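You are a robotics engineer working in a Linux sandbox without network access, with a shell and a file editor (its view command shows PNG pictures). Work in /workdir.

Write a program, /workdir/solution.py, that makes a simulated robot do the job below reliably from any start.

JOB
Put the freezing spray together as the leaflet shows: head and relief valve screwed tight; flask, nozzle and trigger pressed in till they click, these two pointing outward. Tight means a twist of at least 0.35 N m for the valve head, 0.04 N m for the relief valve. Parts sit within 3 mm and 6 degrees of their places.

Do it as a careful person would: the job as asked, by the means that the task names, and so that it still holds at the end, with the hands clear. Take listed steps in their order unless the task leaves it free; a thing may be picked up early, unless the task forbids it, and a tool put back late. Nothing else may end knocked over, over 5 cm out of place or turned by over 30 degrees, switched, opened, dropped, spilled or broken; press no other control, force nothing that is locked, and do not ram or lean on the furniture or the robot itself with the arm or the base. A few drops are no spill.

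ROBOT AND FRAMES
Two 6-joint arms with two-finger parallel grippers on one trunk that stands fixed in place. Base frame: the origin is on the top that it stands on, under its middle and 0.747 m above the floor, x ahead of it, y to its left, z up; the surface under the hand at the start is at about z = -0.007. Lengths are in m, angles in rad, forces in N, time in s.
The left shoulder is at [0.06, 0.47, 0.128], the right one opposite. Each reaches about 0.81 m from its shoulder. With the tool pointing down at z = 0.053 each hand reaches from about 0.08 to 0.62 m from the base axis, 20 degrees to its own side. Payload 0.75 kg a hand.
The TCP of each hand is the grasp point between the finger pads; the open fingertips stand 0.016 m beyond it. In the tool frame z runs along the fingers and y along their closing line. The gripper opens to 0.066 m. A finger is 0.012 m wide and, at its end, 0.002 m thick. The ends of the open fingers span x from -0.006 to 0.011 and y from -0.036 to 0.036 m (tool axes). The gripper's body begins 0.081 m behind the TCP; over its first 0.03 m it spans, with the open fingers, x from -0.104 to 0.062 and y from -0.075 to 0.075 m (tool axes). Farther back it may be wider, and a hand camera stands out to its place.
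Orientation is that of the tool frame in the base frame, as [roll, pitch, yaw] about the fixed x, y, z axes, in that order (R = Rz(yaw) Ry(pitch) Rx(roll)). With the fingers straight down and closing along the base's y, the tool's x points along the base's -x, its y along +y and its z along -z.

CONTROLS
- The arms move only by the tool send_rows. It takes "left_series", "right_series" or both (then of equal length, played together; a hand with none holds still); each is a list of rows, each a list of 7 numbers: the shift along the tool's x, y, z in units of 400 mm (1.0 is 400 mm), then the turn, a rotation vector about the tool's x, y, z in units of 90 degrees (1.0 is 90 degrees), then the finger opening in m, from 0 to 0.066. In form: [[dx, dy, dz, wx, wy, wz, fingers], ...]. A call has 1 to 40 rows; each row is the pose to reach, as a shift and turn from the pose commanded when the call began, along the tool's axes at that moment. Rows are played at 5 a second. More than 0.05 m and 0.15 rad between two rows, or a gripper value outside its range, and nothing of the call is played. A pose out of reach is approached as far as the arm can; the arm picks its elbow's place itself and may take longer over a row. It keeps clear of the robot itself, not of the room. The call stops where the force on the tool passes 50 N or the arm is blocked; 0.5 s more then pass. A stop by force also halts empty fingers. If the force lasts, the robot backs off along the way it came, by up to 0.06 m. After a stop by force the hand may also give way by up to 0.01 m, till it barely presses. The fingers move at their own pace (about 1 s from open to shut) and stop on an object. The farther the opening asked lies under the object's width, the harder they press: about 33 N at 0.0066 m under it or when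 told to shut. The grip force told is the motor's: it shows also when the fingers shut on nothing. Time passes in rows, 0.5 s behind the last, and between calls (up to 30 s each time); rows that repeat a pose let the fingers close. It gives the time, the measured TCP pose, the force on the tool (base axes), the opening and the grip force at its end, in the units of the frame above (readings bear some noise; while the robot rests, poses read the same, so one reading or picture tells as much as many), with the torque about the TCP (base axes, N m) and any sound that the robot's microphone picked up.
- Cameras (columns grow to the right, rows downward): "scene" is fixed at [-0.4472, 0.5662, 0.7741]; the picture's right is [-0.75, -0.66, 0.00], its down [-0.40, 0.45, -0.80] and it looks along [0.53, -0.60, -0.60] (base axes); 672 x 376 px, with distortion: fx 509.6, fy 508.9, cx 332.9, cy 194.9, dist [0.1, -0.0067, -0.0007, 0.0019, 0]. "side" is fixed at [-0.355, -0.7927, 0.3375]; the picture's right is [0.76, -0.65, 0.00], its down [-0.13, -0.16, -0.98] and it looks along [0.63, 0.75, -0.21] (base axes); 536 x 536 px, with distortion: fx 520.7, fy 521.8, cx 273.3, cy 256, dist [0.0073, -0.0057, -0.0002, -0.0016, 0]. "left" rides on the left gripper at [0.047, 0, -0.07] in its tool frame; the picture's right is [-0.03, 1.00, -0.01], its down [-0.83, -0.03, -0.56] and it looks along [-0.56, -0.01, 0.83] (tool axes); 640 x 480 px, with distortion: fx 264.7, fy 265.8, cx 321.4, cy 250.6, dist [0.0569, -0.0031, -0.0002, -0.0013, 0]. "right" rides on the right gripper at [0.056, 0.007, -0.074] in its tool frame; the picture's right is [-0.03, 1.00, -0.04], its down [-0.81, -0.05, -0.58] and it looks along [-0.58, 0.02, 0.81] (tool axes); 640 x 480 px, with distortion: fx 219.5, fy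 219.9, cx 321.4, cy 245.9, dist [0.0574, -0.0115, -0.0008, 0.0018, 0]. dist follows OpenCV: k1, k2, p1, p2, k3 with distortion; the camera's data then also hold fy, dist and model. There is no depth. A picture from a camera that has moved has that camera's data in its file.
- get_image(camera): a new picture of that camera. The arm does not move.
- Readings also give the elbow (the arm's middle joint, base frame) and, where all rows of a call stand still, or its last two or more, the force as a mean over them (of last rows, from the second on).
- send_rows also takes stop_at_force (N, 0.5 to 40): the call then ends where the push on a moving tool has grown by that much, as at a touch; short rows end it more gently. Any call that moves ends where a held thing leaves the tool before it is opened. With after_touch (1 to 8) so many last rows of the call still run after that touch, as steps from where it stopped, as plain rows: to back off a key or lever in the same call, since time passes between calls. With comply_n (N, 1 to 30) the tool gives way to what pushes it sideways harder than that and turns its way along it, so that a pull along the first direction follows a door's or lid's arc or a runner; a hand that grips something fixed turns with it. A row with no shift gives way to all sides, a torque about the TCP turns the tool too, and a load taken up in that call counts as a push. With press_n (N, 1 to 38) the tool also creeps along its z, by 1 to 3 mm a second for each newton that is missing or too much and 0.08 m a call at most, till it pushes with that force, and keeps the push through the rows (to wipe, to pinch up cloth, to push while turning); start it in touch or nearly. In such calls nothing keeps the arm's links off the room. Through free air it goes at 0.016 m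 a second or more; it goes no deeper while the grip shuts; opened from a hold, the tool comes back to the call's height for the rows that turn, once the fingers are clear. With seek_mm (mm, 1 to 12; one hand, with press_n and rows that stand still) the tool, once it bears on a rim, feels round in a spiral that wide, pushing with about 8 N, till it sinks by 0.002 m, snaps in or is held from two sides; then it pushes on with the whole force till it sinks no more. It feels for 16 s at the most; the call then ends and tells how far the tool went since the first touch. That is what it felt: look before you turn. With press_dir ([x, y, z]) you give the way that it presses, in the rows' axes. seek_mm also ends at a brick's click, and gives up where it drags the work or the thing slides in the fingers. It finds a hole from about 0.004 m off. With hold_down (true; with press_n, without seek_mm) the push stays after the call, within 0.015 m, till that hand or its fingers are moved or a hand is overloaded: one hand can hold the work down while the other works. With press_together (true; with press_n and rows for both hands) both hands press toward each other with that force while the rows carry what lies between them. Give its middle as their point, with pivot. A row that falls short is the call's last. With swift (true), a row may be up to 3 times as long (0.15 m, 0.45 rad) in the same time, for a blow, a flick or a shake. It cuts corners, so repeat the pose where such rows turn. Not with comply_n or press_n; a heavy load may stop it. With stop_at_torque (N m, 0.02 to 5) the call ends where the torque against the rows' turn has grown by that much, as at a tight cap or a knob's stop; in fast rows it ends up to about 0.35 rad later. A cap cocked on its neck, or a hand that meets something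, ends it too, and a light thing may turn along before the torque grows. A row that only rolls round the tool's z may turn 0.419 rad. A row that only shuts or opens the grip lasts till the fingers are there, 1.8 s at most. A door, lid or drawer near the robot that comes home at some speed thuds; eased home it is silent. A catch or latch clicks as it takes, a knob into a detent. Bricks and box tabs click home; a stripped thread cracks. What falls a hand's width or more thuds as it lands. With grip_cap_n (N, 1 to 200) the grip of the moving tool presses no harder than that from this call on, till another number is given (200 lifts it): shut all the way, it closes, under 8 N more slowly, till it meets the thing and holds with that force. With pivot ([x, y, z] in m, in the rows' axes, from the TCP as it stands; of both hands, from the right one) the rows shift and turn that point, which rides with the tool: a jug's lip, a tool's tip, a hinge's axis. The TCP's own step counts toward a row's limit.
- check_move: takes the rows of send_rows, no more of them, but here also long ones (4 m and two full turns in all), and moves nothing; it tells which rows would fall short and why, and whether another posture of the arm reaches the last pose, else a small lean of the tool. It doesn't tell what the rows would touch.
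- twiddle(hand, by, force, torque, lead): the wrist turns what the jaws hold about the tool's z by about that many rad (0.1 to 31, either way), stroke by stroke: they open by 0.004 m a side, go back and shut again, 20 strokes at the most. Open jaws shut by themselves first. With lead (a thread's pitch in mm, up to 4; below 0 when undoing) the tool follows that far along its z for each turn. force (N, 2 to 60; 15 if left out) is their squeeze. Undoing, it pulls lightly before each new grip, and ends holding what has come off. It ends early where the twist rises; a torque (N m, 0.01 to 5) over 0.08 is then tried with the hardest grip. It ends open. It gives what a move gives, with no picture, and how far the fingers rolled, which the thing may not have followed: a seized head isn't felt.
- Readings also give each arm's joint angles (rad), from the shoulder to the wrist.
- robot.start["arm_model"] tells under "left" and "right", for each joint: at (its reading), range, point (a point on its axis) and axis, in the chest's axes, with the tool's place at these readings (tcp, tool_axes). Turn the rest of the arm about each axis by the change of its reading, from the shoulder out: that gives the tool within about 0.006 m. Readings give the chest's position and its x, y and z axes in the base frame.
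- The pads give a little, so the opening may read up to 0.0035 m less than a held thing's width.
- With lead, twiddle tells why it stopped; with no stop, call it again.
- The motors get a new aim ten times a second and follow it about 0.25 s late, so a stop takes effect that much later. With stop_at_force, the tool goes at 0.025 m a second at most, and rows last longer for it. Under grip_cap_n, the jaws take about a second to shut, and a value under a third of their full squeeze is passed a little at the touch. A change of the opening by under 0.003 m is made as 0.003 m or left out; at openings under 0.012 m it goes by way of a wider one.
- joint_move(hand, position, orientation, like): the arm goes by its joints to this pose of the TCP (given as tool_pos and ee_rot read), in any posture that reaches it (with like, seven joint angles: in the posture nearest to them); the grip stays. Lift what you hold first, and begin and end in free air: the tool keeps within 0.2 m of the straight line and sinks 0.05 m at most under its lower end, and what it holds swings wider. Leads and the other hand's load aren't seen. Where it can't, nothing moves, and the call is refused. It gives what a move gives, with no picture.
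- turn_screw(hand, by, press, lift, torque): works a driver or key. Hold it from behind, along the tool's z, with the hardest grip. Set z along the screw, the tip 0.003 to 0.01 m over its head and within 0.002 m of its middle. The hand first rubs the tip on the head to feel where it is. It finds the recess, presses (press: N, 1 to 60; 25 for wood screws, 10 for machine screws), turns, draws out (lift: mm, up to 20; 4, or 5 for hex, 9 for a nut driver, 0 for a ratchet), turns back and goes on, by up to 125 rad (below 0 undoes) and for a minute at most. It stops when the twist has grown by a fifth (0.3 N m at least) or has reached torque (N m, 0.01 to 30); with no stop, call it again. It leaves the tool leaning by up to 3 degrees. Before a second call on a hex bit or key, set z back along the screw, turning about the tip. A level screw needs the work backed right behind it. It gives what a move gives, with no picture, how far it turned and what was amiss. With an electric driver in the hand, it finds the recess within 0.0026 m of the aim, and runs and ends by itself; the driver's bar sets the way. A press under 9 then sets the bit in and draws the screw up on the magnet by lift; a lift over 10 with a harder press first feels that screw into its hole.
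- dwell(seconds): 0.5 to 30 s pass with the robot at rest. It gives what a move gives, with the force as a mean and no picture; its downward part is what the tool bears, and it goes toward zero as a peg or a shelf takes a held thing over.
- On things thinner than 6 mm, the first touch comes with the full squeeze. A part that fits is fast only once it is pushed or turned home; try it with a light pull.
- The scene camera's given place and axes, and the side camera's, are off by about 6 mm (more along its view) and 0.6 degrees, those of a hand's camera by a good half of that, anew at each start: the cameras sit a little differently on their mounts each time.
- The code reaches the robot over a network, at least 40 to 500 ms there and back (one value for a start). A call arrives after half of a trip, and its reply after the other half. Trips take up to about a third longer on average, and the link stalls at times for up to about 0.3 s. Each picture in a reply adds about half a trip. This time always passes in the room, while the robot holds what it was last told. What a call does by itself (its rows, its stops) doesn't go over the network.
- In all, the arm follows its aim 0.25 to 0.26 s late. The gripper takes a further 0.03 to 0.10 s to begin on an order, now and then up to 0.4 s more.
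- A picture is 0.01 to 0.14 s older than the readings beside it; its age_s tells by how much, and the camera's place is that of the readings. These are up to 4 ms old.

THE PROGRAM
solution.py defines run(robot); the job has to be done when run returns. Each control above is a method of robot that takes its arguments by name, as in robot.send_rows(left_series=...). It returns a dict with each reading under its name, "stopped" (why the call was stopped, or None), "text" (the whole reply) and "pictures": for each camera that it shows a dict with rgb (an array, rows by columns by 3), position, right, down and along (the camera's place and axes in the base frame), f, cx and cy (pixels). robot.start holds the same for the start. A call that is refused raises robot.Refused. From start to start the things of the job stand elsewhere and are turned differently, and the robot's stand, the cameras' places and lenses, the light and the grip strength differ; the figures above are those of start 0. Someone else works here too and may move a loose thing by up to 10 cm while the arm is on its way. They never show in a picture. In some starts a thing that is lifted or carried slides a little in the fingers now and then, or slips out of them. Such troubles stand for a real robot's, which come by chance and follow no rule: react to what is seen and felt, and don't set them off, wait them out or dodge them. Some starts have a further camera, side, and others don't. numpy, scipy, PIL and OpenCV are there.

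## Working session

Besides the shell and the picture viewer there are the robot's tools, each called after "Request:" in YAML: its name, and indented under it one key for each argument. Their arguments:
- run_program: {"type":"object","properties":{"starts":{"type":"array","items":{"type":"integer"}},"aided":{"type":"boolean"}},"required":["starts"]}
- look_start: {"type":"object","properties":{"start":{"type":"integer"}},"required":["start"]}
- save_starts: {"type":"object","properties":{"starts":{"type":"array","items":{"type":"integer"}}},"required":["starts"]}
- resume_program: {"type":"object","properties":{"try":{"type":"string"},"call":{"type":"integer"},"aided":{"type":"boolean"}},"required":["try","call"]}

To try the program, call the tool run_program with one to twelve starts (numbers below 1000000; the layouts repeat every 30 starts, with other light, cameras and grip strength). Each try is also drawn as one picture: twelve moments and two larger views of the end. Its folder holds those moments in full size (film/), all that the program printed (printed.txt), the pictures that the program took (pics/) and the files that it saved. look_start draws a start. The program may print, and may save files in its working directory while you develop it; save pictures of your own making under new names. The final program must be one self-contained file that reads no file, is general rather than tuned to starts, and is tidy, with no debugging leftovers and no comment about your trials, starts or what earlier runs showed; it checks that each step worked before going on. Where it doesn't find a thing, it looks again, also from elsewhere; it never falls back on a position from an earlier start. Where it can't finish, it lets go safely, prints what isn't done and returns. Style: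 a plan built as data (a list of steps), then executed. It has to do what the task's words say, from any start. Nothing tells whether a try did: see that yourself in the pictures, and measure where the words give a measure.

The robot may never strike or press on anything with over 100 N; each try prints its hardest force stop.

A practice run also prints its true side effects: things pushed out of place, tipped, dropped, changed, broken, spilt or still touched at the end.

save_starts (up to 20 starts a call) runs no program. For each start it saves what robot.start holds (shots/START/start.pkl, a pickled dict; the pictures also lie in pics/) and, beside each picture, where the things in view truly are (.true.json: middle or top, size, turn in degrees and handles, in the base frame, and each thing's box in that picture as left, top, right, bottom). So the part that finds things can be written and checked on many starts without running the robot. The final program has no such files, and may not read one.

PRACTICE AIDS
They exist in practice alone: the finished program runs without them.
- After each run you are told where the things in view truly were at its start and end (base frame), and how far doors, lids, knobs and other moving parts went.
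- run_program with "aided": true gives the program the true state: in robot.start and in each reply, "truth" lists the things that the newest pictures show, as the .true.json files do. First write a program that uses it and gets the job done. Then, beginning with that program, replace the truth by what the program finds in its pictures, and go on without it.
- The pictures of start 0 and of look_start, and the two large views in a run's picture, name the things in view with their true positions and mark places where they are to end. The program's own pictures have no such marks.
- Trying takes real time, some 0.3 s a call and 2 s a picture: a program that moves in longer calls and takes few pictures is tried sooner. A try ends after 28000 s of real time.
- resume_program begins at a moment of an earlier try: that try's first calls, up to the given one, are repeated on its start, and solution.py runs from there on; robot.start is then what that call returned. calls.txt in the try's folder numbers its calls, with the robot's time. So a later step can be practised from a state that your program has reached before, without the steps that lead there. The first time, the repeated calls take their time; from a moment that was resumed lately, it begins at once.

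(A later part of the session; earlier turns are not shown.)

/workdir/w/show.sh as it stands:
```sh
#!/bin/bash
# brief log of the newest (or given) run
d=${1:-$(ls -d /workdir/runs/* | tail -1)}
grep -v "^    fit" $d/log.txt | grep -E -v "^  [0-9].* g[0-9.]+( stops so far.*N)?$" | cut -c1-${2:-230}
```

```bash
cd /workdir && cat lib/i_handling.py
```

```text
# ---------------------------------------------------------------- handling the parts

@dataclass(frozen=True)
class Part:
    """Where a part goes and how it is held; lengths in mm."""

    on: str              # what carries it in the end
    seat: tuple          # its place on that
    entry: float         # how far over its place it begins to engage
    bears: float         # if it stops higher over its place than this, it has caught on an edge
    tips: float          # how high on it the fingertips take hold
    width: float         # how far they are open then
    room: float = 16     # how much wider they come to it; less, inside a soft, round part
    grip: float = 0      # the opening that they are told, to take hold
    lean: float = 0      # how far the hand leans, for room or for reach
    thread: float = 0    # how far over its place it rests until it is screwed down
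    clicks: bool = False
    ledge: tuple = None  # the finger opening and height at which it can be pushed from above


PARTS = {
    "foot": Part("spot", (0, 0, 0), 5, 8, 13, 32.5, room=-14, grip=40),
    "flask": Part("foot", (0, 0, 8), 18, 5, 107, 33.7, clicks=True, ledge=(37, 104.9)),
    "sleeve": Part("flask", (0, 0, 17.9), 109, 5, 53, 55.3),
    "ring": Part("flask", (0, 0, 104.9), 29, 5, -6, 39, room=18, grip=39),
    "tube": Part("flask", (0, 0, 34.3), 93, 4, 99.5, 12.8, lean=12 * DEG),
    "head": Part("flask", (0, 0, 109.2), 32, 12, 13, 51.2, thread=7.5),
    "valve": Part("head", (0, 0, 36.5), 9, 5.7, 15, 17, thread=3.2),
    "trigger": Part("head", (-PEG_OFFSET, 0, 38.2), 11, 7, 5, 13.8, clicks=True, ledge=(0, 22)),
    "nozzle": Part("head", (PEG_OFFSET, 0, 38.2), 11, 7, 23.5, 5.4, clicks=True, ledge=(8, 20.8)),
}

FEELERS = [(0, 0), (0, 0), (1.3, 0), (-1.3, 0), (0, 1.3), (0, -1.3)]
PARKED = (0.18, 0.38, 0.22)
ROUNDS = ([PARKED, (0.18, 0.28, 0.22), (0.18, 0.18, 0.22), (0.18, 0.08, 0.22)],
          [(0.28, 0.42, 0.29), (0.28, 0.3, 0.29), (0.28, 0.14, 0.29), (0.08, 0.22, 0.22),
           (0.08, 0.31, 0.22)])
SEARCH_ORDER = ("foot", "ring", "valve", "stand", "head", "tube", "nozzle", "trigger", "sleeve",
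                "flask")


class Handler:
    """Finds, takes, carries and seats parts."""

    def __init__(self, robot):
        self.robot, self.reply = robot, robot.start
        self.world = World(robot.start)
        self.things = self.world.things
        self.arms = [Arm(self, side) for side in self.world.tools]
        self.spot = Node(self.world.belief, self.world.table)
        self.mounted = []
        self.steadying = None
        self.source, self.gripped, self.shown = None, 0.0, 0.0
        self.misses = []
        self.clicked = False

    def call(self, control, **arguments):
        try:
            self.reply = getattr(self.robot, control)(**arguments)
        except self.robot.Refused as refusal:
            raise Setback(f"a move was refused: {refusal}") from refusal
        self.world.read(self.reply)
        self.clicked |= any(word in str(self.reply.get("heard")) for word in ("snap", "click"))
        return self.reply

    def anchor(self):
        """A stop makes both arms forget their aims."""
        for arm in self.arms:
            try:
                arm.anchor()
            except Setback:
                arm.aim = arm.tool.joints

    def load(self, arm):
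        return next((thing for thing in self.things.values() if thing.parent is arm.tool), None)

    def carrier(self, name):
        return self.things.get(PARTS[name].on, self.spot)

    def apart(self, one, other):
        """How far two things are from each other, if their places are known."""
        one, other = self.things[one], self.things[other]
        return norm((one.pose - other.pose)[:2, 3]) if one.parent and other.parent else np.inf

    def seat(self, name, over=0.0):
        """A part's place on its carrier, pointing outward."""
        place = PARTS[name].seat
        return turned(frame((place + over * Z) * self.world.mm), bearing(place))

    def hand_at(self, pose, height, yaw, lean=0.0):
        """The hand facing yaw, with its fingertips so many mm up the axis of a pose."""
        axes = pointing(yaw - bearing(pose[:3, 0]), lean)
        return pose @ frame(height * self.world.mm * Z, axes) @ frame(-TIPS)

    # Looking

    def look(self, arm, *names):
        """Take a picture, and tell for each thing how far it shows where it is believed to be."""
        view = arm.view()
        return {name: self.world.observe(self.things[name], view, 0.2) for name in names}

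    def review(self, arm, wanted):
        """Check what lies loose in sight, search for what has moved, and tell if one thing shows."""
        view, seen = arm.view(), []
        for name in SEARCH_ORDER:
            thing = self.things[name]
            if thing.parent is self.world.table or name == wanted:
                thing.loosen(spread([1, 1, 0], [0, 0, 0 if thing.round else 1]))
                merit = self.world.observe(thing, view, 0.25 if name == wanted else 0.5)
                if merit > 0 or (merit < -0.15 or name == wanted) and self.locate([name], [view]):
                    seen.append(name)
        return wanted in seen

    def unsettle(self, shift=1.0):
        """The spray may have slid, and its soft foot gives under the holding hand."""
        sag = 1.5 if self.steadying else 0
        self.things["foot"].loosen(spread([shift, shift, sag], [sag / 5, sag / 5, 0]))

    def lose(self, name):
        self.things[name].parent = None
        raise Setback(f"the {name} is not where it was")

    def lost(self):
        return [name for name in SEARCH_ORDER if not self.things[name].parent]

    def locate(self, names, views):
        if "ring" in names and "sleeve" in self.mounted and self.locate_on_neck(views):
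            names = [name for name in names if name != "ring"]
        found = [self.world.locate(self.things[name], views) for name in names]
        for thing in (self.things[name] for name in ("ring", "valve") if name in names):
            if thing.parent and self.things["stand"].parent:
                floor = self.world.floor_under(thing.pose, thing.shape.points)
                thing.tie(frame(floor * self.world.mm * Z), spread([np.inf, np.inf, 0.5], np.inf))
        self.world.read(self.reply)
        return all(found)

    def locate_on_neck(self, views):
        flask, span = self.things["flask"], spread([5, 5, 7], [15, 15, 0])
        places = [flask.pose @ self.seat("ring", over) for over in (0, 10, 20)]
        return self.world.search(self.things["ring"], views, flask, places, span, span / 2)

    def find(self, *names):
        """Look over the table with the free hands, and again from elsewhere, till these are found."""
        for stations in ROUNDS:
            views = []
            for arm in self.arms:
                if arm is not self.steadying and not self.load(arm):
                    self.make_way(arm)
                    arm.fingers = WIDE_OPEN
                    for station in stations:
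                        self.travel(arm, arm.station(*station))
                        views.append(arm.view())
            self.locate(self.lost(), views)
            for name in set(names) & set(self.lost()) & set(SIDE_HOLDS):
                if self.mounted or stations is ROUNDS[-1]:
                    self.world.locate_fallen(self.things[name], views)
                    self.world.read(self.reply)
            missing = [name for name in names if not self.things[name].parent]
            if not missing:
                return
        raise Setback("not found: " + ", ".join(missing))

    # Moving

    def travel(self, arm, goal):
        """Take the hand and its load to a goal, or over it, on a taut line over everything."""
        start, load, count = arm.pose, self.load(arm), 36
        relief = self.world.relief(arm.tool, load)
        bodies = [arm.tool.body(), arm.tool.body(opening=arm.fingers)]
        bodies += [self.world.body(load)] if load else []
        points = apply(inverse(start), np.vstack([b.world(b.shape.points) for b in bodies]))
        swing = (arm.swing(goal) - arm.swing(start)) * np.r_[0, 0, 0, Z] * (start[2, 2] < -0.7)
        way, routes = twist_between(start, nudged(goal, -swing)), []
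        for pace in (1, 3, 1 / 3):
            poses = [nudged(nudged(start, way * share), swing * share ** pace)
                     for share in np.linspace(0, 1, count + 1)]
            heights = [pose[2, 3] + max(relief.lack(apply(pose, points), 0.016).max() + 0.012, 0)
                       for pose in poses]
            routes.append((max(heights) + 0.02 * (pace != 1), poses, np.array(heights)))
        _, poses, heights = min(routes, key=lambda route: route[0])
        corners = sorted(ConvexHull([*enumerate(heights), (0, -1), (count, -1)]).vertices)[:-2]
        route = [shifted(poses[i], (np.interp(i, corners, heights[corners]) - poses[i][2, 3]) * Z)
                 for i in sorted({*corners, *range(0, count, 9)})]
        if route[0][2, 3] > start[2, 3] + 0.002:
            arm.move(route[0], step=0.012)
        arm.move(*route[1:])

    def make_way(self, arm):
        for other in self.arms:
            if other is not arm and other is not self.steadying:
                self.park(other)

    def parked(self, arm):
        return norm((arm.pose - arm.station(*PARKED))[:3, 3]) < 0.03

    def park(self, arm):
        if not self.parked(arm):
            self.travel(arm, arm.station(*PARKED))

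    def roomiest(self, arm, name, poses, sequel=None):
        """Of some poses of the hand on a part, the one with most room that is not far swung.

        A sequel tells where the hand then has to go from each; it needs room there too.
        """
        relief = self.world.relief(arm.tool, self.things[name])
        hand = arm.tool.body(opening=self.gape(name)).shape.points * MM

        def crowding(pose):
            if arm.tool.joints_for(pose) is None:
                return np.inf
            return sum(ramp(relief.lack(apply(pose, hand), margin), -margin, 0).sum()
                       * (0.004 / margin) ** 2 for margin in (0.004, 0.01, 0.024))

        def cost(pose):
            tried = sum(norm(twist_between(pose, miss) / spread(12, 25)) < 1 for miss in self.misses)
            later = crowding(sequel(pose)) if sequel else 0
            return crowding(pose) + arm.strain(pose) + 3 * tried + later

        return min(poses, key=cost)

    # Taking

    def width(self, name):
        width = SIDE_HOLDS[name][2] if self.things[name].crosswise else PARTS[name].width
        return width * self.world.mm

    def gape(self, name):
        room = 12 if self.things[name].crosswise else PARTS[name].room
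        return min(self.width(name) + room * self.world.mm, WIDE_OPEN)

    def side_grasp(self, arm, name):
        """The hand's pose on a fallen part, in the part's frame."""
        (middle, line, width), back = SIDE_HOLDS[name], inverse(self.things[name].pose)
        across, carrier = unit(np.cross(line, back[:3, 2])), self.carrier(name)
        spins = (0,) if name == "trigger" else (-20, 0, 20)
        leans = (16,) if name == "tube" else (-12, 0, 16)
        poses = []
        for way, spin, lean in product((1, -1), spins, leans):
            axes = (rot(spin * DEG * line) @ rot(-lean * DEG * across)
                    @ np.c_[way * line, way * across, np.cross(line, across)])
            tips = (middle + (3.5 + width / 7) * axes[:, 2]) * self.world.mm
            poses.append(inverse(back) @ frame(tips, axes) @ frame(-TIPS))
        return back @ self.roomiest(
            arm, name, poses,
            lambda pose: carrier.pose @ self.perch(arm, name, back @ pose) @ back @ pose)

    def grasp(self, arm, name):
        """The hand's pose on a part, in the part's frame."""
        part, thing, mm = PARTS[name], self.things[name], self.world.mm
        if thing.crosswise:
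            return self.side_grasp(arm, name)
        stand, middle, tips = self.world.body(self.things["stand"]), thing.pose, part.tips
        off_rest = stand.local(middle[:3, 3]) - RESTS.get(name, 0)
        yaws = arm.inward + np.arange(-150, 151, 15) * DEG
        leans = [part.lean] if part.lean else [0, -10 * DEG, -20 * DEG]
        if name in ("nozzle", "trigger"):
            yaws, leans = [bearing(-middle[:3, 0])], [0]
            if arm.tool.joints_for(self.hand_at(middle, tips, yaws[0])) is None:
                yaws = [bearing(middle[:3, 0])]
            if norm(off_rest[:2]) > 4:
                tips = max(tips, PIN + 2.5)
        elif name == "ring" and norm(off_rest / [8, 25, 6]) < 1:
            middle = shifted(middle, -np.clip(off_rest[0], -3.5, 3.5) * mm * stand.pose[:3, 0])
            skews = [0] if self.apart("ring", "valve") > 0.055 else [-8, 0, 8]
            yaws = [bearing(way * stand.pose[:3, 1]) + skew * DEG for way in (1, -1) for skew in skews]
        elif name == "ring":
            tips, leans = 0, [0]
        poses = [self.hand_at(middle, tips, yaw, lean) for yaw in yaws for lean in leans]
        if name == "nozzle":
            barrel = middle @ frame(32.4 * mm * Z)
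            poses += [barrel @ frame(0 * Z, rot(roll * DEG * X)) @ inverse(barrel)
                      @ self.hand_at(middle, 28, yaws[0]) for roll in (-30, -20, 20, 30)]
        return inverse(thing.pose) @ self.roomiest(arm, name, poses)

    def pick(self, arm, name):
        part, thing = PARTS[name], self.things[name]
        arm.fingers = WIDE_OPEN
        grasp = self.grasp(arm, name)
        for _ in range(3):
            planned = thing.pose @ grasp
            self.travel(arm, arm.within_reach(shifted(planned, 0.075 * Z)))
            if not self.review(arm, name):
                self.lose(name)
            grasp = self.grasp(arm, name)
            if norm(twist_between(planned, thing.pose @ grasp) / spread(12, 20)) < 1:
                break
        arm.fingers = self.gape(name)
        arm.move(shifted(thing.pose @ grasp, 0.034 * Z), step=0.02)
        if self.look(arm, name)[name] < 0:
            self.lose(name)
        arm.settle(shifted(thing.pose @ grasp, 0.026 * Z), leeway=FAIR)
        arm.move(shifted(thing.pose @ grasp, 0.003 * Z), step=0.008)
        thing.loosen(spread([1, 1, 0], 0))
        if self.look(arm, name)[name] < -0.1:
            self.lose(name)
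        if name == "ring" and abs(apply(grasp, TIPS)[2]) < 0.001:
            self.sink(arm, shifted(thing.pose @ grasp, -0.001 * Z))
        else:
            arm.settle(thing.pose @ grasp, leeway=spread(0.8, 1))
        self.source = thing.pose
        self.misses.append(thing.pose @ grasp)
        if (arm.pose - thing.pose @ grasp)[2, 3] < 0.005:
            arm.grip(part.grip * self.world.mm)
        if abs(arm.tool.opening - self.width(name)) > 0.004:
            arm.grip(self.gape(name))
            thing.loosen(spread([3, 3, 0], [0, 0, 0 if thing.round else 6]))
            raise Setback(f"the fingers missed the {name}")
        held = inverse(arm.pose) @ turned(thing.pose, bearing(grasp[:3, 0]) * thing.round)
        held[1, 3] *= name != "ring"
        thing.put(arm.tool, held, spread(1, [1, 2, 1.5]))
        self.gripped, self.shown = arm.tool.opening, 0.0
        self.check_hold(arm, name)
        arm.move(shifted(arm.pose, 0.025 * Z), step=0.008)
        if name == "ring" and apply(grasp, TIPS)[2] < -0.003:
            arm.grip(35 * self.world.mm)  # clear of the bars; flat sides keep the ring from swivelling
        self.check_hold(arm, name)
        self.misses = []

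    def check_hold(self, arm, name, *others):
        """See how a part lies in the fingers now, for it may have slid; tell how others show."""
        thing, view = self.things[name], arm.view()
        for slide in (spread([0.6, 0.2, 0.7], [0.4, 1.5, 0.4]), spread([3, 0.5, 4], [2, 13, 3])):
            thing.loosen(slide, TIPS)
            if name == "ring":
                self.world.choose_shape(thing, view, OVAL_RINGS)
            fit = self.world.fit(thing, view)
            if not fit or fit.support > 0.5 + max(self.shown - 0.12, 0):
                break
        self.shown = self.world.observe(thing, view, 0.2)
        if (self.shown > 0 or self.shown == 0 and name != "ring") and self.holds(arm, name):
            return {other: self.world.observe(self.things[other], view, 0.2) for other in others}
        if name == "ring" or not self.holds(arm, name):
            thing.parent = None
            arm.grip(self.gape(name))
        raise Setback(f"the {name} does not show in the fingers")

    def holds(self, arm, name):
        """Whether a part is still in the fingers; the limp ring does not show in their opening."""
        if name == "ring":
            return self.things[name].local[2, 3] < TIPS[2] + 0.006
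        return self.gripped / 3 < arm.tool.opening < self.gripped + 0.004

    # Seating

    def holding(self, name, seat, over, aside=(0, 0)):
        """The hand's pose that has the part in it so many mm over a seat on its carrier."""
        place = shifted(seat, np.r_[aside, over] * self.world.mm)
        return self.carrier(name).pose @ place @ inverse(self.things[name].local)

    def place(self, arm, name, yaw=None):
        """Carry the held part over its place and lower it till it bears or clicks."""
        part, seat = PARTS[name], self.seat(name)
        if name not in ("nozzle", "trigger"):
            poses = [self.holding(name, turn, 0) for turn in all_turns(seat, 36)]
            best = (self.roomiest(arm, name, poses) if yaw is None else
                    max(poses, key=lambda pose: pose[:3, 1] @ pointing(yaw)[:, 1]))
            seat = inverse(self.carrier(name).pose) @ best @ self.things[name].local
        self.size_up(arm, name, self.holding(name, seat, part.entry + 14))
        self.hover(arm, name, seat)
        if name == "ring":
            self.drop_ring(arm, seat)
            return
        height = self.lower(arm, name, seat, part.thread)
        if part.clicks:
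            self.press(arm, height * self.world.mm)

    def hover(self, arm, name, seat):
        entry = PARTS[name].entry
        self.travel(arm, self.holding(name, seat, entry + 14))
        self.check_hold(arm, name, *self.mounted)
        arm.settle(self.holding(name, seat, entry + 6), self.things[name].local[:3, 3], ROUGH)
        self.check_hold(arm, name, *self.mounted)

    def lower(self, arm, name, seat, stop):
        """Feel the held part down to so many mm over a seat; tell how high it then is."""
        thing, height = self.things[name], PARTS[name].entry
        for aside in FEELERS:
            arm.settle(self.holding(name, seat, height + 3, aside), thing.local[:3, 3],
                       ROUGH if name == "foot" else FINE)
            height = stop + self.sink(arm, self.holding(name, seat, stop, aside)) / self.world.mm
            if thing.crosswise:  # held so, it tips in the fingers rather than stop the hand
                self.check_hold(arm, name, *self.mounted)
                height = (thing.pose - self.carrier(name).pose @ seat)[2, 3] / self.world.mm - 1
            if self.clicked or height < PARTS[name].bears:
                return height
            arm.creep(shifted(arm.pose, 0.004 * Z))
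            self.unsettle()
            self.check_hold(arm, name, *self.mounted)
        raise Setback(f"the {name} caught on its way in")

    def drop_ring(self, arm, seat):
        hand = arm.tool.body(self.holding("ring", seat, 0))
        tips = self.world.body(self.things["flask"]).local(hand.world(hand.shape.points))[:, 2].min()
        arm.settle(self.holding("ring", seat, RIM + 2 - tips), self.things["ring"].local[:3, 3],
                   spread(0.7, 1.5))
        arm.roll(0, 49 * self.world.mm)
        # Should it cling to the fingers, it comes off round the neck.
        arm.move(self.holding("ring", seat, 11), step=0.008)
        arm.roll(0, WIDE_OPEN)

    def perch(self, arm, name, grasp):
        """Where on its carrier a part can be left by a hand that holds it from the side."""
        carrier = self.carrier(name).pose
        outward = bearing(carrier[:3, 3] - arm.tool.shoulder) - bearing(carrier[:3, 0])
        yaw = outward - arm.sign * 18 * DEG - bearing(grasp[:3, 2])  # askew, the wrist stays bent
        seat = self.seat("nozzle" if name == "trigger" and np.cos(yaw) > 0 else name)
        return turned(frame(seat[:3, 3]), yaw)

    def stand_up(self, arm, name):
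        """Turn a part that was picked up lying upright, and leave it loosely on its carrier."""
        part, thing = PARTS[name], self.things[name]
        self.size_up(arm, name, self.hand_at(self.things["foot"].pose, 200, arm.inward))
        self.park(arm)
        self.check_hold(arm, name)
        seat = self.perch(arm, name, inverse(thing.local))
        away = self.holding(name, seat, max(part.entry + 40, 90)) @ frame(-0.02 * Z)
        arm.anchor(arm.joints_for(away))
        try:
            self.check_hold(arm, name, *self.mounted)
            self.hover(arm, name, seat)
            self.lower(arm, name, seat, 8.5 if name in ("nozzle", "trigger") else part.thread)
            self.let_go(arm, name)
            thing.put(thing.parent, shifted(seat, 0.002 * Z), spread([1, 1, 3], [3, 3, 6]))
            arm.move(arm.pose @ frame(-0.04 * Z), step=0.007)
        finally:
            self.travel(arm, away)
            arm.anchor(arm.joints_for(arm.station(*PARKED)))

    def unhook_ring(self, arm):
        """Brush the ring off the neck's rim, where it hangs, with the shut fingertips."""
        ring, flask = self.things["ring"], self.things["flask"]
        high = unit((flask.pose[:3, 3] - ring.pose[:3, 3] - 0.02 * ring.pose[:3, 2]) * [1, 1, 0])
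        yaw = arm.closing_along(high)
        self.travel(arm, self.hand_at(flask.pose, RIM + 18, yaw))
        self.look(arm, *self.mounted, "ring")
        arm.grip(0)
        for out, up in ((0, 8), (4, 1.5), (11, 1.5), (14, 1.5), (17, 1.5)):
            arm.settle(shifted(self.hand_at(flask.pose, RIM + up, yaw), out * self.world.mm * high),
                       leeway=spread(0.7, 1))

    def size_up(self, arm, name, above):
        """Stop beside the way down, where the held part does not hide the spray, and look."""
        if not self.mounted:
            return
        side = np.sign(above[:3, 1] @ [1, 0.7 * arm.sign, 0])
        for aside in ([0.02, 0.06 * side], [0.06, 0.04 * side]):
            self.travel(arm, arm.within_reach(shifted(above, above[:3, :2] @ aside * [1, 1, 0])))
            for stray in (1, 6):
                self.unsettle(stray)
                if max(self.check_hold(arm, name, *self.mounted).values()) > 0.15:
                    return
        if not self.steadying:
            self.things["foot"].parent = None
        raise Setback("the spray is not where it was")

    def sink(self, arm, goal):
        """Lower the hand in short steps till it bears on something; tell how far it is from the goal."""
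        top = height = (arm.pose - goal)[2, 3]
        self.clicked, stalls = False, 0
        while height > -0.002 and stalls < (2 if height < 0.003 else 3) and not self.clicked:
            step = 0.01 if 0.014 < height < top - 0.03 else 0.003
            arm.creep(shifted(goal, (height - step) * Z), 3 * stalls)
            before, height = height, (arm.pose - goal)[2, 3]
            stalls = stalls + 1 if before - height < 0.001 else 0
        return height

    def press(self, arm, height):
        """Press a part that is so high over its seat ever harder, till it clicks or the hand slips."""
        start, bounds = arm.pose, [0.003, 0.003, max(height, 0) + 0.003]
        try:
            for force in range(12, 45, 4):
                if self.clicked or norm((arm.pose - start)[:3, 3] / bounds) > 1:
                    break
                arm.bear(force)
        except Setback:
            arm.anchor()
        arm.bear(0)

    def let_go(self, arm, name):
        """Take the fingers off a part that is in its place."""
        arm.grip(self.gape(name))
        while abs(arm.tool.opening - arm.fingers) > 0.005 and arm.pose[2, 3] < 0.16:
            arm.grip(arm.tool.opening + 0.002)
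            arm.creep(shifted(arm.pose, 0.003 * Z))
            arm.grip(self.gape(name))
        self.set_on(name, PARTS[name].thread)

    def set_on(self, name, over):
        """Believe a part to be about this far over its place."""
        thing, carrier = self.things[name], self.carrier(name)
        local = inverse(carrier.pose) @ thing.pose
        if name == "foot":
            thing.put(self.world.table, frame([*thing.pose[:2, 3], 0]), spread([3, 3, 0.3], 0))
        else:
            seat = turned(frame(self.seat(name, over)[:3, 3]), bearing(local[:3, 0]))
            sigmas = spread([2, 2, 9], [9, 9, 0]) if name == "ring" else spread([1, 1, 3], [1, 1, 4])
            thing.put(carrier, seat, sigmas)
            self.unsettle()

    def push_home(self, arm, name):
        """Push a part the rest of its way with the fingertips."""
        part, thing = PARTS[name], self.things[name]
        yaw, seat = arm.inward + arm.swing(arm.pose), self.seat(name)
        rise = max((thing.local - seat)[2, 3], 0) + 0.026
        self.travel(arm, shifted(self.hand_at(thing.parent.pose @ seat, part.ledge[1], yaw), rise * Z))
        self.look(arm, *self.mounted, name)
        arm.grip(part.ledge[0] * self.world.mm)
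        goal = self.hand_at(thing.parent.pose @ seat, part.ledge[1], yaw)
        arm.settle(shifted(goal, (rise - 0.002 if part.ledge[0] else rise - 0.02) * Z))
        height = self.sink(arm, goal)
        if not thing.round:
            self.turn_outward(arm, name)
        self.press(arm, height)
        arm.move(shifted(arm.pose, 0.01 * Z), step=0.008)

    def turn_outward(self, arm, name):
        """Turn a part on its peg till it points outward; once it has clicked it no longer turns."""
        thing = self.things[name]
        for _ in range(6):
            thing.loosen(spread([0.5, 0.5, 1], [2, 2, 5]))
            seen = self.look(arm, *self.mounted, name)[name] > 0
            error = twist_between(self.seat(name), thing.local)[5]
            if self.clicked or seen and abs(error) < 2 * DEG:
                return
            arm.roll(error, arm.fingers)
        raise Setback(f"the {name} does not point outward")

    def inspect(self, arm, *names):
        """Look at the spray from the side, if need be from several, till these parts show."""
        centre = self.things["foot"].pose[:3, 3]
        top = max(body.world(body.shape.points)[:, 2].max()
                  for body in (self.world.body(self.things[n]) for n in (*self.mounted, *names)))
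        unseen = set(names)
        for swing in (0, 0.5, -0.3):
            yaw = bearing(centre - arm.tool.shoulder) - arm.sign * swing
            self.travel(arm, frame([*centre[:2], max(top + 0.03, 0.17)], pointing(yaw)) @ frame(0.09 * X))
            if arm.fingers < WIDE_OPEN:
                arm.grip(WIDE_OPEN)
            merits = self.look(arm, *dict.fromkeys([*self.mounted, *names]))
            unseen -= {name for name in names if merits[name] > 0}
            if not unseen:
                break
        return unseen

    def misplaced(self, name, over=0.0):
        """Whether a part is seen farther from its place than it may be."""
        thing = self.things[name]
        miss = twist_between(self.seat(name, over), thing.local)
        middle = carried(miss[:, None], PARTS[name].tips * self.world.mm * Z)[:3, 0]
        turn = miss[3:] if name in ("nozzle", "trigger") else turn_onto(Z, thing.local[:3, 2])
        return norm(middle) > 0.003 or norm(turn) > 6 * DEG
```

```bash
cd /workdir && cat lib/j_job.py lib/h_arm.py
```

```text
# ---------------------------------------------------------------- the job

@dataclass(frozen=True)
class Thread:
    """How a part is screwed down."""

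    pitch: float    # mm
    seated: float   # N m, the twists of two strokes together once it no longer runs freely
    tight: float    # the twist read once it is tight, with a margin for the wrist's friction
    push: float     # N, with which each hand bears down while it is tightened
    squeeze: float  # N, so that the fingers slip before the thread strips


THREADS = {"head": Thread(2, 0.4, 0.52, 12, 200), "valve": Thread(1, 0.22, 0.13, 5, 24)}
RESTING_PUSH = 6


class Job(Handler):
    """The steps that the plan is made of. Each can be tried again after a setback."""

    def __init__(self, robot):
        super().__init__(robot)
        self.holder, self.worker = self.arms
        self.strokes = dict.fromkeys(THREADS, 0)

    def survey(self):
        self.anchor()
        for arm in self.arms:
            back = frame([0.22, np.clip(arm.pose[1, 3], -0.4, 0.4), 0.24], arm.pose[:3, :3])
            arm.move(back, arm.station(*PARKED))
        self.find(*SEARCH_ORDER)
        side = self.things["stand"].pose[1, 3] - self.things["flask"].pose[1, 3]
        self.holder, self.worker = sorted(self.arms, key=lambda arm: arm.sign * side)

    def set_foot(self):
        """Stand the foot on a free spot that both hands reach well."""
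        foot = self.things["foot"]
        if not foot.parent:
            self.find("foot")
        self.make_way(None)
        relief = self.world.relief(None, foot)
        level = self.world.table.pose[2, 3]
        holding = frame([0.13, 0, 0.07], pointing(self.holder.inward, 86 * DEG))
        trunk = (holding - self.holder.as_read(holding))[:2, 3]

        def cost(spot):
            at = np.array([[*spot, level]])
            stretch = sum(max(norm(spot - arm.tool.shoulder[:2]) - easy, 0) ** 2
                          for arm, easy in ((self.worker, 0.45), (self.holder, 0.47))) / 0.03 ** 2
            crowding = sum(weight * (relief.lack(at, margin)[0] > 0.002)
                           for margin, weight in ((0.055, 100), (0.06, 2), (0.07, 1)))
            crowding += 100 * ramp(norm(spot - trunk), 0.115, 0.09) ** 2
            low = [self.things[name] for name in ("ring", "valve", "head") if self.things[name].parent]
            crowding += sum(ramp(norm(spot - thing.pose[:2, 3]), 0.125, 0.085) * 4 for thing in low)
            return stretch + crowding + ((spot[0] - 0.14) / 0.06) ** 2

        best = min(map(np.array, product(np.arange(0.09, 0.2, 0.005), np.arange(-0.08, 0.08, 0.005))),
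                   key=cost)
        if foot.parent is self.world.table and cost(foot.pose[:2, 3]) < cost(best) + 1.1:
            self.mounted = ["foot"]
        else:
            self.spot.nominal = frame([*best, 0])
            self.mount("foot")

    def take(self, name):
        """Have a part in the hand on its side of the table."""
        thing = self.things[name]
        usual = None if name == "foot" else self.worker if name in RESTS else self.holder
        arm = max(self.arms, key=lambda arm: (thing.parent is arm.tool,
                                              arm.sign * thing.pose[1, 3] + 0.2 * (arm is usual)))
        if arm is self.steadying:
            self.release()
        self.make_way(arm)
        if thing.parent is not arm.tool:
            self.pick(arm, name)
        return arm

    def fetch(self, name):
        """Have a part upright in a hand, wherever it has got to."""
        lost = [other for other in (name, "foot") if not self.things[other].parent]
        if lost:
            self.find(*lost)
        if self.things[name].crosswise:
            self.stand_up(self.take(name), name)
        if "head" in self.mounted and not self.steadying:
            self.steady()
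        return self.take(name)

    def mount(self, name):
        part, arm = PARTS[name], self.fetch(name)
        self.place(arm, name)
        self.let_go(arm, name)
        if part.clicks and not self.clicked:
            self.push_home(arm, name)
        if not (part.clicks and self.clicked):
            if self.inspect(arm, name):
                self.things[name].parent = None
                raise Setback(f"the {name} does not show in its place")
            if part.clicks or name != "foot" and self.misplaced(name, part.thread):
                raise Setback(f"the {name} has not gone home")
        else:
            self.fasten(name)
            self.inspect(arm, name)
        self.mounted.append(name)

    def lay_ring(self):
        """Drop the ring over the neck, and see to it that it falls to the shoulder."""
        arm, ring = self.worker, self.things["ring"]
        if not ring.parent:
            self.find("ring")
        if ring.parent is not self.things["flask"]:
            self.place(self.fetch("ring"), "ring")
        for _ in range(4):
            self.set_on("ring", 0)
            if self.inspect(arm, "ring") and not self.locate_on_neck([arm.view()]):
                self.lose("ring")
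            if (ring.local - self.seat("ring"))[2, 3] < 0.005:
                self.mounted.append("ring")
                return
            self.unhook_ring(arm)
        raise Setback("the ring hangs on the neck")

    def fasten(self, name):
        thing = self.things[name]
        seat = turned(frame(self.seat(name)[:3, 3]), bearing(thing.local[:3, 0]))
        thing.tie(seat, spread([0.3, 0.3, 0.5], [0.4, 0.4, np.inf]))

    def level_hand(self, back):
        """The holding hand level with the sleeve, this far back from it."""
        centre = self.world.body(self.things["flask"]).world(73 * Z)
        yaw = bearing(centre - self.holder.tool.shoulder)
        return frame(centre, pointing(yaw, 86 * DEG)) @ frame(-back * Z)

    def steady(self):
        """Take the sleeve from the side and press it down, which keeps the flask from turning."""
        arm = self.holder
        if not self.steadying:
            self.make_way(None)
            arm.grip(WIDE_OPEN)
            arm.anchor(arm.joints_for(shifted(self.level_hand(0.11), 0.13 * Z)))
            self.steadying = arm
            arm.move(self.level_hand(0.07))
            self.look(arm, *self.mounted)
            arm.settle(self.level_hand(0.055), leeway=FAIR)
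            self.look(arm, *self.mounted)
        arm.move(self.level_hand(0), step=0.01)
        arm.settle(self.level_hand(0), leeway=FAIR)
        arm.grip(0)
        if abs(arm.tool.opening - PARTS["sleeve"].width * self.world.mm) > 0.005:
            self.release()
            raise Setback("the fingers missed the sleeve")
        arm.stand = arm.tool.joints
        arm.bear(RESTING_PUSH)
        self.unsettle(1.5)

    def release(self):
        arm = self.steadying
        if arm:
            arm.stand = None
            arm.roll(0, WIDE_OPEN)
            for back in (0, 0.005, 0.02, 0.045, 0.08):
                arm.settle(shifted(self.level_hand(back), -0.005 * Z), leeway=ROUGH)
            arm.move(shifted(self.level_hand(0.11), 0.13 * Z))
            arm.anchor(arm.joints_for(arm.station(*PARKED)))
            self.steadying = None

    def stroke_start(self):
        """Quarter turns from this yaw keep the working hand's camera off the holding hand."""
        return (45 + 25 * self.worker.sign) * DEG

    def over_axis(self, name, yaw, clear=0.0):
        """The working hand with its own axis on that of a mounted part."""
        return self.hand_at(self.things[name].pose, PARTS[name].tips + clear, yaw) @ frame(TIPS * X)

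    def come_over(self, name, yaw):
        """Bring the open working hand down round a mounted part."""
        arm = self.worker
        arm.fingers = self.gape(name)
        self.travel(arm, arm.within_reach(self.over_axis(name, yaw, 55)))
        self.things[name].loosen(spread([0.5, 0.5, 1], [0.5, 0.5, 3]))
        self.look(arm, *self.mounted)
        arm.settle(self.over_axis(name, yaw, 35), leeway=FAIR)
        self.look(arm, *self.mounted)
        arm.move(self.over_axis(name, yaw, 2), step=0.01)

    def line_up(self, name, yaw):
        """Swing the opened fingers back round a mounted part, and centre them on it."""
        arm = self.worker
        if not arm.fingers:
            arm.roll(wrap(arm.inward + arm.swing(arm.pose) - yaw), self.gape(name), grip_cap_n=200)
        self.unsettle()
        self.things["head"].loosen(spread(0.2, [0, 0, 5]))
        self.things[name].loosen(spread([0, 0, 0.3], 0))
        self.look(arm, *self.mounted)
        arm.settle(self.over_axis(name, yaw), leeway=spread([1.2, 1.2, 1.5], 1.3))

    def turn(self, name, angle):
        """Grip a part, turn it clockwise, and tell the twist that it then takes."""
        arm = self.worker
        arm.roll(angle, 0, grip_cap_n=THREADS[name].squeeze)
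        if abs(arm.tool.opening - PARTS[name].width * self.world.mm) > 0.0045:
            raise Setback(f"the fingers missed the {name}")
        self.things[name].nominal = turned(self.things[name].nominal, -angle)
        return arm.reading("wrist_torque")[2]

    def screw(self, name):
        """Run a part down by quarter turns, more warily toward the end, and tighten it."""
        thing, thread, yaw = self.things[name], THREADS[name], self.stroke_start()
        if name in self.mounted:
            self.come_over(name, yaw)
        else:
            self.place(self.fetch(name), name, yaw)
            self.let_go(self.worker, name)
            self.mounted.append(name)
        twists = [0.0]
        for stroke in range(19):
            self.line_up(name, yaw)
            self.strokes[name] += 1
            parts = 1 if self.strokes[name] < 10 else 3
            for _ in range(parts):
                twists.append(self.turn(name, np.pi / 2 / parts))
                if sum(twists[-2:]) > thread.seated:
                    break
            lead = min(thread.pitch / 4 * MM, (thing.local - self.seat(name))[2, 3])
            thing.nominal = shifted(thing.nominal, -lead * Z)
            if (sum(twists[-2:]) > thread.seated or stroke > 15) and self.tighten(name, yaw):
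                thing.loosen(spread([0.5, 0.5, 2], [1, 1, 0]))
                self.fasten(name)
                return
        raise Setback(f"the {name} does not come tight")

    def tighten(self, name, yaw, ease=0.0):
        """Bear down with both hands, turn a seated part in small steps, and tell if it is tight."""
        arm, thread = self.worker, THREADS[name]
        self.line_up(name, yaw)
        self.turn(name, 0)
        self.holder.bear(max(thread.push, RESTING_PUSH))
        arm.bear(thread.push)
        if ease:
            self.turn(name, -ease)
            self.turn(name, ease - 8 * DEG)
        tight = any(self.turn(name, 2 * DEG) > thread.tight for _ in range(20))
        self.holder.bear(RESTING_PUSH)
        arm.grip(self.gape(name), grip_cap_n=200)
        return tight

    def ring_bulge(self, swing):
        """Look from one side how far the ring stands out from under the head, in mm on average."""
        arm, head = self.worker, self.things["head"]
        yaw = arm.inward + arm.sign * swing * DEG
        self.travel(arm, self.hand_at(head.pose, 58, yaw) @ frame(0.025 * X))
        self.unsettle()
        view = arm.view()
        self.world.observe(head, view)
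        band = [[rot((yaw + angle * DEG) * Z) @ [-radius, 0, -3] * self.world.mm + head.pose[:3, 3]
                 for radius in np.arange(23, 31, 0.25)] for angle in range(-64, 65, 4)]
        pixels = view.picture.project(apply(inverse(view.camera.pose), band))
        return 8 * likeness("orange", remap(view.picture.rgb, pixels)).mean()

    def seat_ring(self):
        """The head's last turn may drag the ring out; then ease the head and tighten it anew."""
        yaw = self.stroke_start() - 40 * DEG
        for allowed in np.linspace(0.25, 0.5, 6):
            if all(bulge < allowed for bulge in accumulate(map(self.ring_bulge, (150, 30, -90)))):
                return
            self.come_over("head", yaw)
            if not self.tighten("head", yaw, ease=38 * DEG):
                self.screw("head")
        raise Setback("the ring stands out from under the head")

    def face(self):
        """Turn the whole spray by its head, so that the pegs stand clear of the holding hand."""
        arm, head, yaw = self.worker, self.things["head"], self.stroke_start()
        on_nozzle = self.seat("nozzle") @ self.grasp(arm, "nozzle")
        for _ in range(4):
            self.travel(arm, arm.within_reach(self.over_axis("head", yaw, 60)))
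            self.unsettle(1.5)
            if not self.world.search(head, [arm.view()], head.parent, all_turns(head.pose),
                                     spread([3, 3, 0], [0, 0, 16]), spread([2, 2, 1], [1, 1, 10])):
                raise Setback("the pegs do not show")
            self.fasten("head")
            angle = (bearing(head.pose[:3, 0]) - bearing(self.holder.pose[:3, 1]) + 0.4) % np.pi
            angle = min(angle - 0.4, angle - 0.4 + np.pi,
                        key=lambda turn: turn + arm.strain(turned(head.pose, -turn) @ on_nozzle))
            if angle < 0.4:
                return
            self.come_over("head", yaw)
            self.holder.bear(0)
            strokes = int(angle / 1.75) + 1
            for _ in range(strokes):
                self.line_up("head", yaw)
                self.turn("head", angle / strokes)
            arm.grip(WIDE_OPEN)
            self.holder.bear(RESTING_PUSH)
        raise Setback("the spray does not turn")

    def snug(self):
        """Make sure that pressing on the pegs has not loosened the head."""
        axis = self.things["head"].pose[:3, 0]
        yaw = bearing(axis * np.sign(axis[0]))
        self.come_over("head", yaw)
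        if not self.tighten("head", yaw):
            raise Setback("the head does not come tight")

    def finish(self):
        self.park(self.worker)
        self.release()
        self.unsettle(1.5)
        names = ("head", "valve", "trigger", "nozzle")
        unseen = self.inspect(self.worker, *names)
        self.park(self.worker)
        amiss = [name for name in names if name in unseen or self.misplaced(name)]
        if amiss:
            raise Setback("not seen in place: " + ", ".join(amiss))

    def recover(self):
        """After a setback, bring the hands up into free air and look for what is lost."""
        for arm in self.arms:
            if arm is self.steadying and not arm.fingers:
                arm.bear(RESTING_PUSH)
            if arm is self.steadying or self.parked(arm):
                continue
            load = self.load(arm)
            if load and not self.holds(arm, load.name):
                load.parent = None
            if not self.load(arm):
                arm.grip(max(arm.fingers, arm.tool.opening + 0.012 * (not arm.fingers)), grip_cap_n=200)
            self.travel(arm, shifted(arm.pose, max(0.17 - arm.pose[2, 3], 0.01) * Z))
            if self.lost():
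                arm.grip(arm.fingers if self.load(arm) else WIDE_OPEN)
                self.locate(self.lost(), [arm.view()])

    def give_up(self):
        """Put back what is held, and take the hands away."""
        for arm in self.arms:
            load = self.load(arm)
            if load:
                goal = self.source @ inverse(load.local)
                self.travel(arm, shifted(goal, (0.11 if load.name == "tube" else 0.03) * Z))
                self.sink(arm, goal)
                arm.grip(self.gape(load.name))
                load.put(self.world.table, inverse(self.world.table.pose) @ load.pose, ROUGH)
        self.make_way(None)
        self.release()


PLAN = [
    ("find the parts", Job.survey),
    ("stand the foot where both hands reach it", Job.set_foot),
    ("press the flask into the foot", Job.mount, "flask"),
    ("slide the sleeve over the flask", Job.mount, "sleeve"),
    ("lay the seal ring round the neck", Job.lay_ring),
    ("hang the dip tube into the flask", Job.mount, "tube"),
    ("set the valve head on the neck", Job.mount, "head"),
    ("hold the spray steady", Job.steady),
    ("screw the valve head tight", Job.screw, "head"),
    ("see that the head has not squeezed the seal ring out", Job.seat_ring),
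    ("screw the relief valve on tight", Job.screw, "valve"),
    ("turn the pegs clear of the holding hand", Job.face),
    ("press the trigger on, pointing outward", Job.mount, "trigger"),
    ("press the nozzle on, pointing outward", Job.mount, "nozzle"),
    ("check that the valve head is still tight", Job.snug),
    ("clear the hands and check the spray", Job.finish),
]
TRIES = 4


def attempt(job, action, *arguments):
    """Carry out an action; tell what went wrong, if anything did."""
    try:
        action(job, *arguments)
    except Setback as setback:
        return str(setback)
    return None


def execute(job, plan):
    for number, (title, *step) in enumerate(plan):
        for _ in range(TRIES):
            trouble = attempt(job, *step)
            if not trouble:
                break
            print(f"Setback ({title}): {trouble}")
            attempt(job, Job.recover)
        else:
            attempt(job, Job.give_up)
            print("Not done: " + "; ".join(title for title, *_ in plan[number:]))
            return
    print("The spray is put together.")


def run(robot):
    execute(Job(robot), PLAN)


# ---------------------------------------------------------------- the arms

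class Setback(Exception):
    """A step did not go as planned."""


TIPS = np.array([3, 0, 16.8]) * MM
FINE, FAIR, ROUGH = spread([0.5, 0.5, 1.5], 0.8), spread([0.9, 0.9, 1.5], 1), spread([2, 2, 3], 1.5)
WIDE_OPEN = 0.066


class Arm:
    """Moves a hand to true poses, aiming past each joint's sag and friction."""

    FRICTION = np.array([2.4, 13, 6, 2, 2.8, 2]) * 1e-3
    SCATTER = np.array([1.2, 2.5, 4, 0.8, 2.2, 1.2]) * 1e-3
    STIFFNESS = np.array([200, 290, 450, 60, 60, 20])
    REACH = 0.59
    RAIL = np.linspace([0, -55, -100], [0, 55, -100], 7) * MM

    def __init__(self, job, side):
        self.job, self.side = job, side
        self.tool = job.world.tools[side]
        self.aim, self.fingers = self.tool.joints, WIDE_OPEN
        self.bias, self.stand = np.zeros(6), None
        self.sign = np.sign(self.tool.shoulder[1])
        self.inward = -self.sign * np.pi / 2

    @property
    def pose(self):
        return self.tool.pose

    def reading(self, name):
        return np.array(self.job.reply[f"{self.side}_{name}"])

    def station(self, x, y, z):
        """The hand looking down and inward, with y counted toward its own side."""
        return frame([x, self.sign * y, z], pointing(self.inward))

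    def swing(self, pose):
        """How far the hand is turned from facing inward, the way round that the wrist can."""
        ahead = bearing(apply(pose, -0.2 * Z) - self.tool.shoulder)
        return wrap(ahead - self.inward) + wrap(bearing(pose[:3, 1]) - np.pi / 2 - ahead)

    def closing_along(self, line):
        """The less swung of the two yaws at which the fingers close along a line."""
        return self.inward + wrap(2 * (bearing(line) - self.inward) + np.pi) / 2

    def within_reach(self, pose):
        """The pose, drawn toward the shoulder if the arm would be stretched there."""
        wrist = apply(pose, -0.2 * Z) - self.tool.shoulder
        excess = norm(wrist[:2]) - np.sqrt(max(self.REACH ** 2 - wrist[2] ** 2, 0))
        return shifted(pose, -max(excess, 0) * unit(wrist * [1, 1, 0]))

    def as_read(self, pose):
        """Where the robot takes the hand to be at a true pose, as it keeps clear of itself."""
        return self.tool.linkage.forward(self.joints_for(pose))[0]

    def strain(self, pose):
        """How ill a pose suits the arm: swung round, leaning, stretched or close to the shoulder."""
        if self.tool.joints_for(pose) is None:
            return np.inf
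        rail = apply(self.as_read(pose), self.RAIL) - self.tool.shoulder
        short = max(0.146 - norm(rail[:, :2]).min(), norm((self.within_reach(pose) - pose)[:3, 3]))
        return self.swing(pose) ** 2 / 2 + norm(pose[:2, 2] / 0.25) ** 2 + (short / 0.002) ** 2

    def joints_for(self, goal):
        joints = self.tool.joints_for(goal)
        if joints is None:
            raise Setback(f"the {self.side} arm does not reach")
        return joints

    def aim_for(self, joints, change, force=0.0):
        """The aim that leaves the joints here after a change, pressing down with a force."""
        lift = self.tool.linkage.forward(joints)[1][2]
        lever = abs(lift[1])
        sag = np.array([0, 0.06 * lever - 0.006, 0.016 * lever, 0, 0, 0]) + self.bias
        friction = self.FRICTION + np.array([0, 0.018 * (lever - 0.3), 0, 0, 0, 0])
        sense = np.sign(change) * (abs(change) > 0.0005)
        return joints - sag + sense * friction - lift * force / self.STIFFNESS

    def send(self, aims, **options):
        """Play joint aims as rows."""
        for first in range(0, len(aims), 40):
            back = inverse(self.tool.linkage.forward(self.aim)[0])
            steps = [back @ self.tool.linkage.forward(aim)[0] for aim in aims[first:first + 40]]
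            rows = [np.r_[s[:3, 3] / 0.4, rotvec(s[:3, :3]) / (np.pi / 2), self.fingers].tolist()
                    for s in steps]
            reply = self.job.call("send_rows", **{self.side + "_series": rows}, **options)
            self.aim = aims[first + len(rows) - 1]
            if reply["stopped"] or "out of reach" in reply["text"]:
                self.job.anchor()
            if reply["stopped"]:
                raise Setback(reply["stopped"])

    def anchor(self, joints=None):
        """Give the arm an absolute aim where it stands, so that later rows start from a known one."""
        joints = self.tool.joints if joints is None else joints
        self.aim = self.aim_for(joints, joints - self.tool.joints)
        pose = self.tool.linkage.forward(self.aim)[0]
        self.job.call("joint_move", hand=self.side, position=pose[:3, 3].tolist(),
                      orientation=Rotation.from_matrix(pose[:3, :3]).as_euler("xyz").tolist(),
                      like=np.insert(self.aim, 2, 0).tolist())

    def move(self, *goals, step=0.033):
        """Go through the goals along straight lines."""
        aims, pose, joints = [], self.pose, self.tool.joints
        for goal in map(self.within_reach, goals):
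            way = twist_between(pose, goal)
            count = int(max(norm(way[:3]) / step, norm(way[3:]) / 0.11)) + 1
            for i in range(count):
                before, joints = joints, self.joints_for(nudged(pose, way * (i + 1) / count))
                aims.append(self.aim_for(joints, (joints - before) * count))
            pose = goal
        self.send(aims + aims[-1:] * 2)

    def correction(self, goal, lever, leeway):
        """A small joint change toward the goal by as few joints as will do, and the miss."""
        reach, weights = self.pose[:3, :3] @ lever, 1 / leeway[:, None]
        miss = (weights * carried(twist_between(self.pose, goal)[:, None], reach))[:, 0]
        slopes = weights * carried(self.tool.jacobian, reach)
        options = []
        for moving in product((0, 1), repeat=6):
            used = slopes * moving
            change = np.linalg.lstsq(used, miss, rcond=1e-3)[0]
            options.append((norm(used @ change - miss) ** 2 + np.sum((used * self.SCATTER) ** 2) / 2,
                            change))
        return min(options, key=lambda option: option[0])[1], norm(miss)

    def settle(self, goal, lever=TIPS, leeway=FINE):
        """Ease the hand onto a goal, minding most the point at this lever in the tool's axes."""
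        if self.correction(goal, lever, spread(6, 2))[1] > 1:
            self.move(goal, step=0.02)
        for _ in range(8):
            change, miss = self.correction(goal, lever, leeway)
            if miss < 1.2 or not change.any():
                return
            joints = self.tool.joints + change
            self.send([self.aim_for(joints, change)] * 2)
            self.bias = np.clip(self.bias + 0.3 * (self.tool.joints - joints), -0.012, 0.012)

    def creep(self, goal, force=0.0):
        joints = self.joints_for(goal)
        self.send([self.aim_for(joints, joints - self.tool.joints, force)] * 2)

    def bear(self, force):
        """Press down where the hand stands, or over where it has taken its stand."""
        joints, ways = self.tool.joints, np.linalg.pinv(self.tool.jacobian, 1e-2)
        if self.stand is not None:
            joints = self.stand + ways[:, 2] * (self.tool.jacobian[2] @ (joints - self.stand))
        self.send([self.aim_for(joints, -0.005 * ways[:, 2], force)] * 3)

    def grip(self, opening, **options):
        """Set the fingers, and let the arm stop pressing."""
        self.fingers = float(np.clip(opening, 0, WIDE_OPEN))
        self.send([self.aim_for(self.tool.joints, np.zeros(6))] * 4, **options)

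    def roll(self, angle, opening, **options):
        """Set the fingers, then turn the last joint alone, clockwise as seen from the wrist."""
        lead = [self.aim] * (0 if opening == self.fingers else 2)
        sense = np.sign(self.tool.jacobian[3:, 5] @ self.pose[:3, 2]) * np.eye(6)[5]
        shares = np.linspace(0, angle, int(abs(angle) / 0.33) + 2)[1:]
        self.fingers = opening
        self.send(lead + [self.aim + sense * share for share in (*shares, angle)], **options)

    def view(self):
        data = self.job.robot.get_image(camera=self.side)["pictures"][self.side]
        return View(self.job.world.cameras[self.side], self.job.reply, data)
```

```bash
cd /workdir && cat w/sh.sh w/lg.sh w/x5.py; cat w/pv.py | head -30; ls runs | grep 081; ls runs/081_start160* | head -30
```

```text
#!/bin/bash
# compact log: sh.sh run [width]
/workdir/w/show.sh /workdir/runs/$1 400 | sed -E 's/ z\[[^>]*>//; s/ T \[[^]]*\]//; s/ F \[[^]]*\]//; s/ +/ /g; s/the (right|left) tool went since the first touch//; s/; the commanded pose is now the measured one//' | awk '/^turn/{printf "%s ",$4; t=1; next} /^true *$/{next} /^search [a-z]* 8 True/{next} {if(t)print ""; t=0; print}' | grep -v "^true [a-z]*\[[^]]*\]y[-0-9]*t[0-9]*$" | cut -c1-${2:-130}
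#!/bin/bash
# lg.sh run from to  (call numbers)
awk -v a=$2 -v b=$3 '/^  [0-9]/{n=$1} n>=a&&n<=b' /workdir/runs/$1/log.txt | sed -E 's/ T \[[^]]*\]//; s/\{position[^}]*\}//; s/ +/ /g' | cut -c1-${4:-170}

def drop(j,n):
    """dev only: let a part fall, to practise the recovery"""
    arm=j.worker; t=j.things[n]; rng=np.random.default_rng(int(abs(j.things['stand'].pose[0,3])*1e7))
    if not t.parent or t.crosswise or norm((j.world.body(j.things['stand']).local(t.pose[:3,3])-RESTS[n])[:2])>(9 if n=='nozzle' else 99) or rng.random()>(1 if n=='nozzle' else .3): return
    try:
        j.pick(arm,n); arm.move(shifted(arm.pose,.02*Z),step=.02)
        j.travel(arm,shifted(arm.pose,[rng.uniform(-.04,.04),rng.uniform(-.04,.04),0])); arm.grip(WIDE_OPEN)
    except Setback as s: say(n,s)
    t.parent=None; j.recover(); print('dropped',n,TRUTH[NAMES[n]]['tilt'])
PLAN.insert(13,('drop',drop,'nozzle')); PLAN.insert(10,('drop',drop,'valve'))
# pv.py run cols crop(1/0) n...   pictures by log index
exec(open('/workdir/w/ld.py').read())
L,_,_=load('/workdir/runs/'+sys.argv[1]); cols=int(sys.argv[2]); crop=float(sys.argv[3]); tl=[]
for n in sys.argv[4:]:
    if ':' in n: r,n=n.split(':'); L=load('/workdir/runs/'+r)[0]
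    im=cv2.imread(list(L[int(n)]['pictures'].values())[-1]['file'])[::-1,::-1]; w,h=int(320*crop),int(240*crop); cy=min(280,480-h)
    im=cv2.resize((255*(im[cy-h:cy+h,320-w:320+w]/255)**.75).astype(np.uint8),(400,300),interpolation=cv2.INTER_AREA if crop>.75 else cv2.INTER_CUBIC); cv2.putText(im,n,(5,18),0,.55,(0,255,255),1); tl.append(im)
sheet(tl,cols)
081_start157
081_start160
081_start161
081_start164
081_start166
081_start171
081_start173
081_start176
calls.txt
ck_0.pkl
ck_1.pkl
ck_10.pkl
ck_11.pkl
ck_12.pkl
ck_2.pkl
ck_3.pkl
ck_4.pkl
ck_5.pkl
ck_6.pkl
ck_7.pkl
ck_8.pkl
ck_9.pkl
film
film.png
fits.pkl
fits0.jpg
log.pkl
log.txt
pics
printed.txt
solution.py
start.pkl
```

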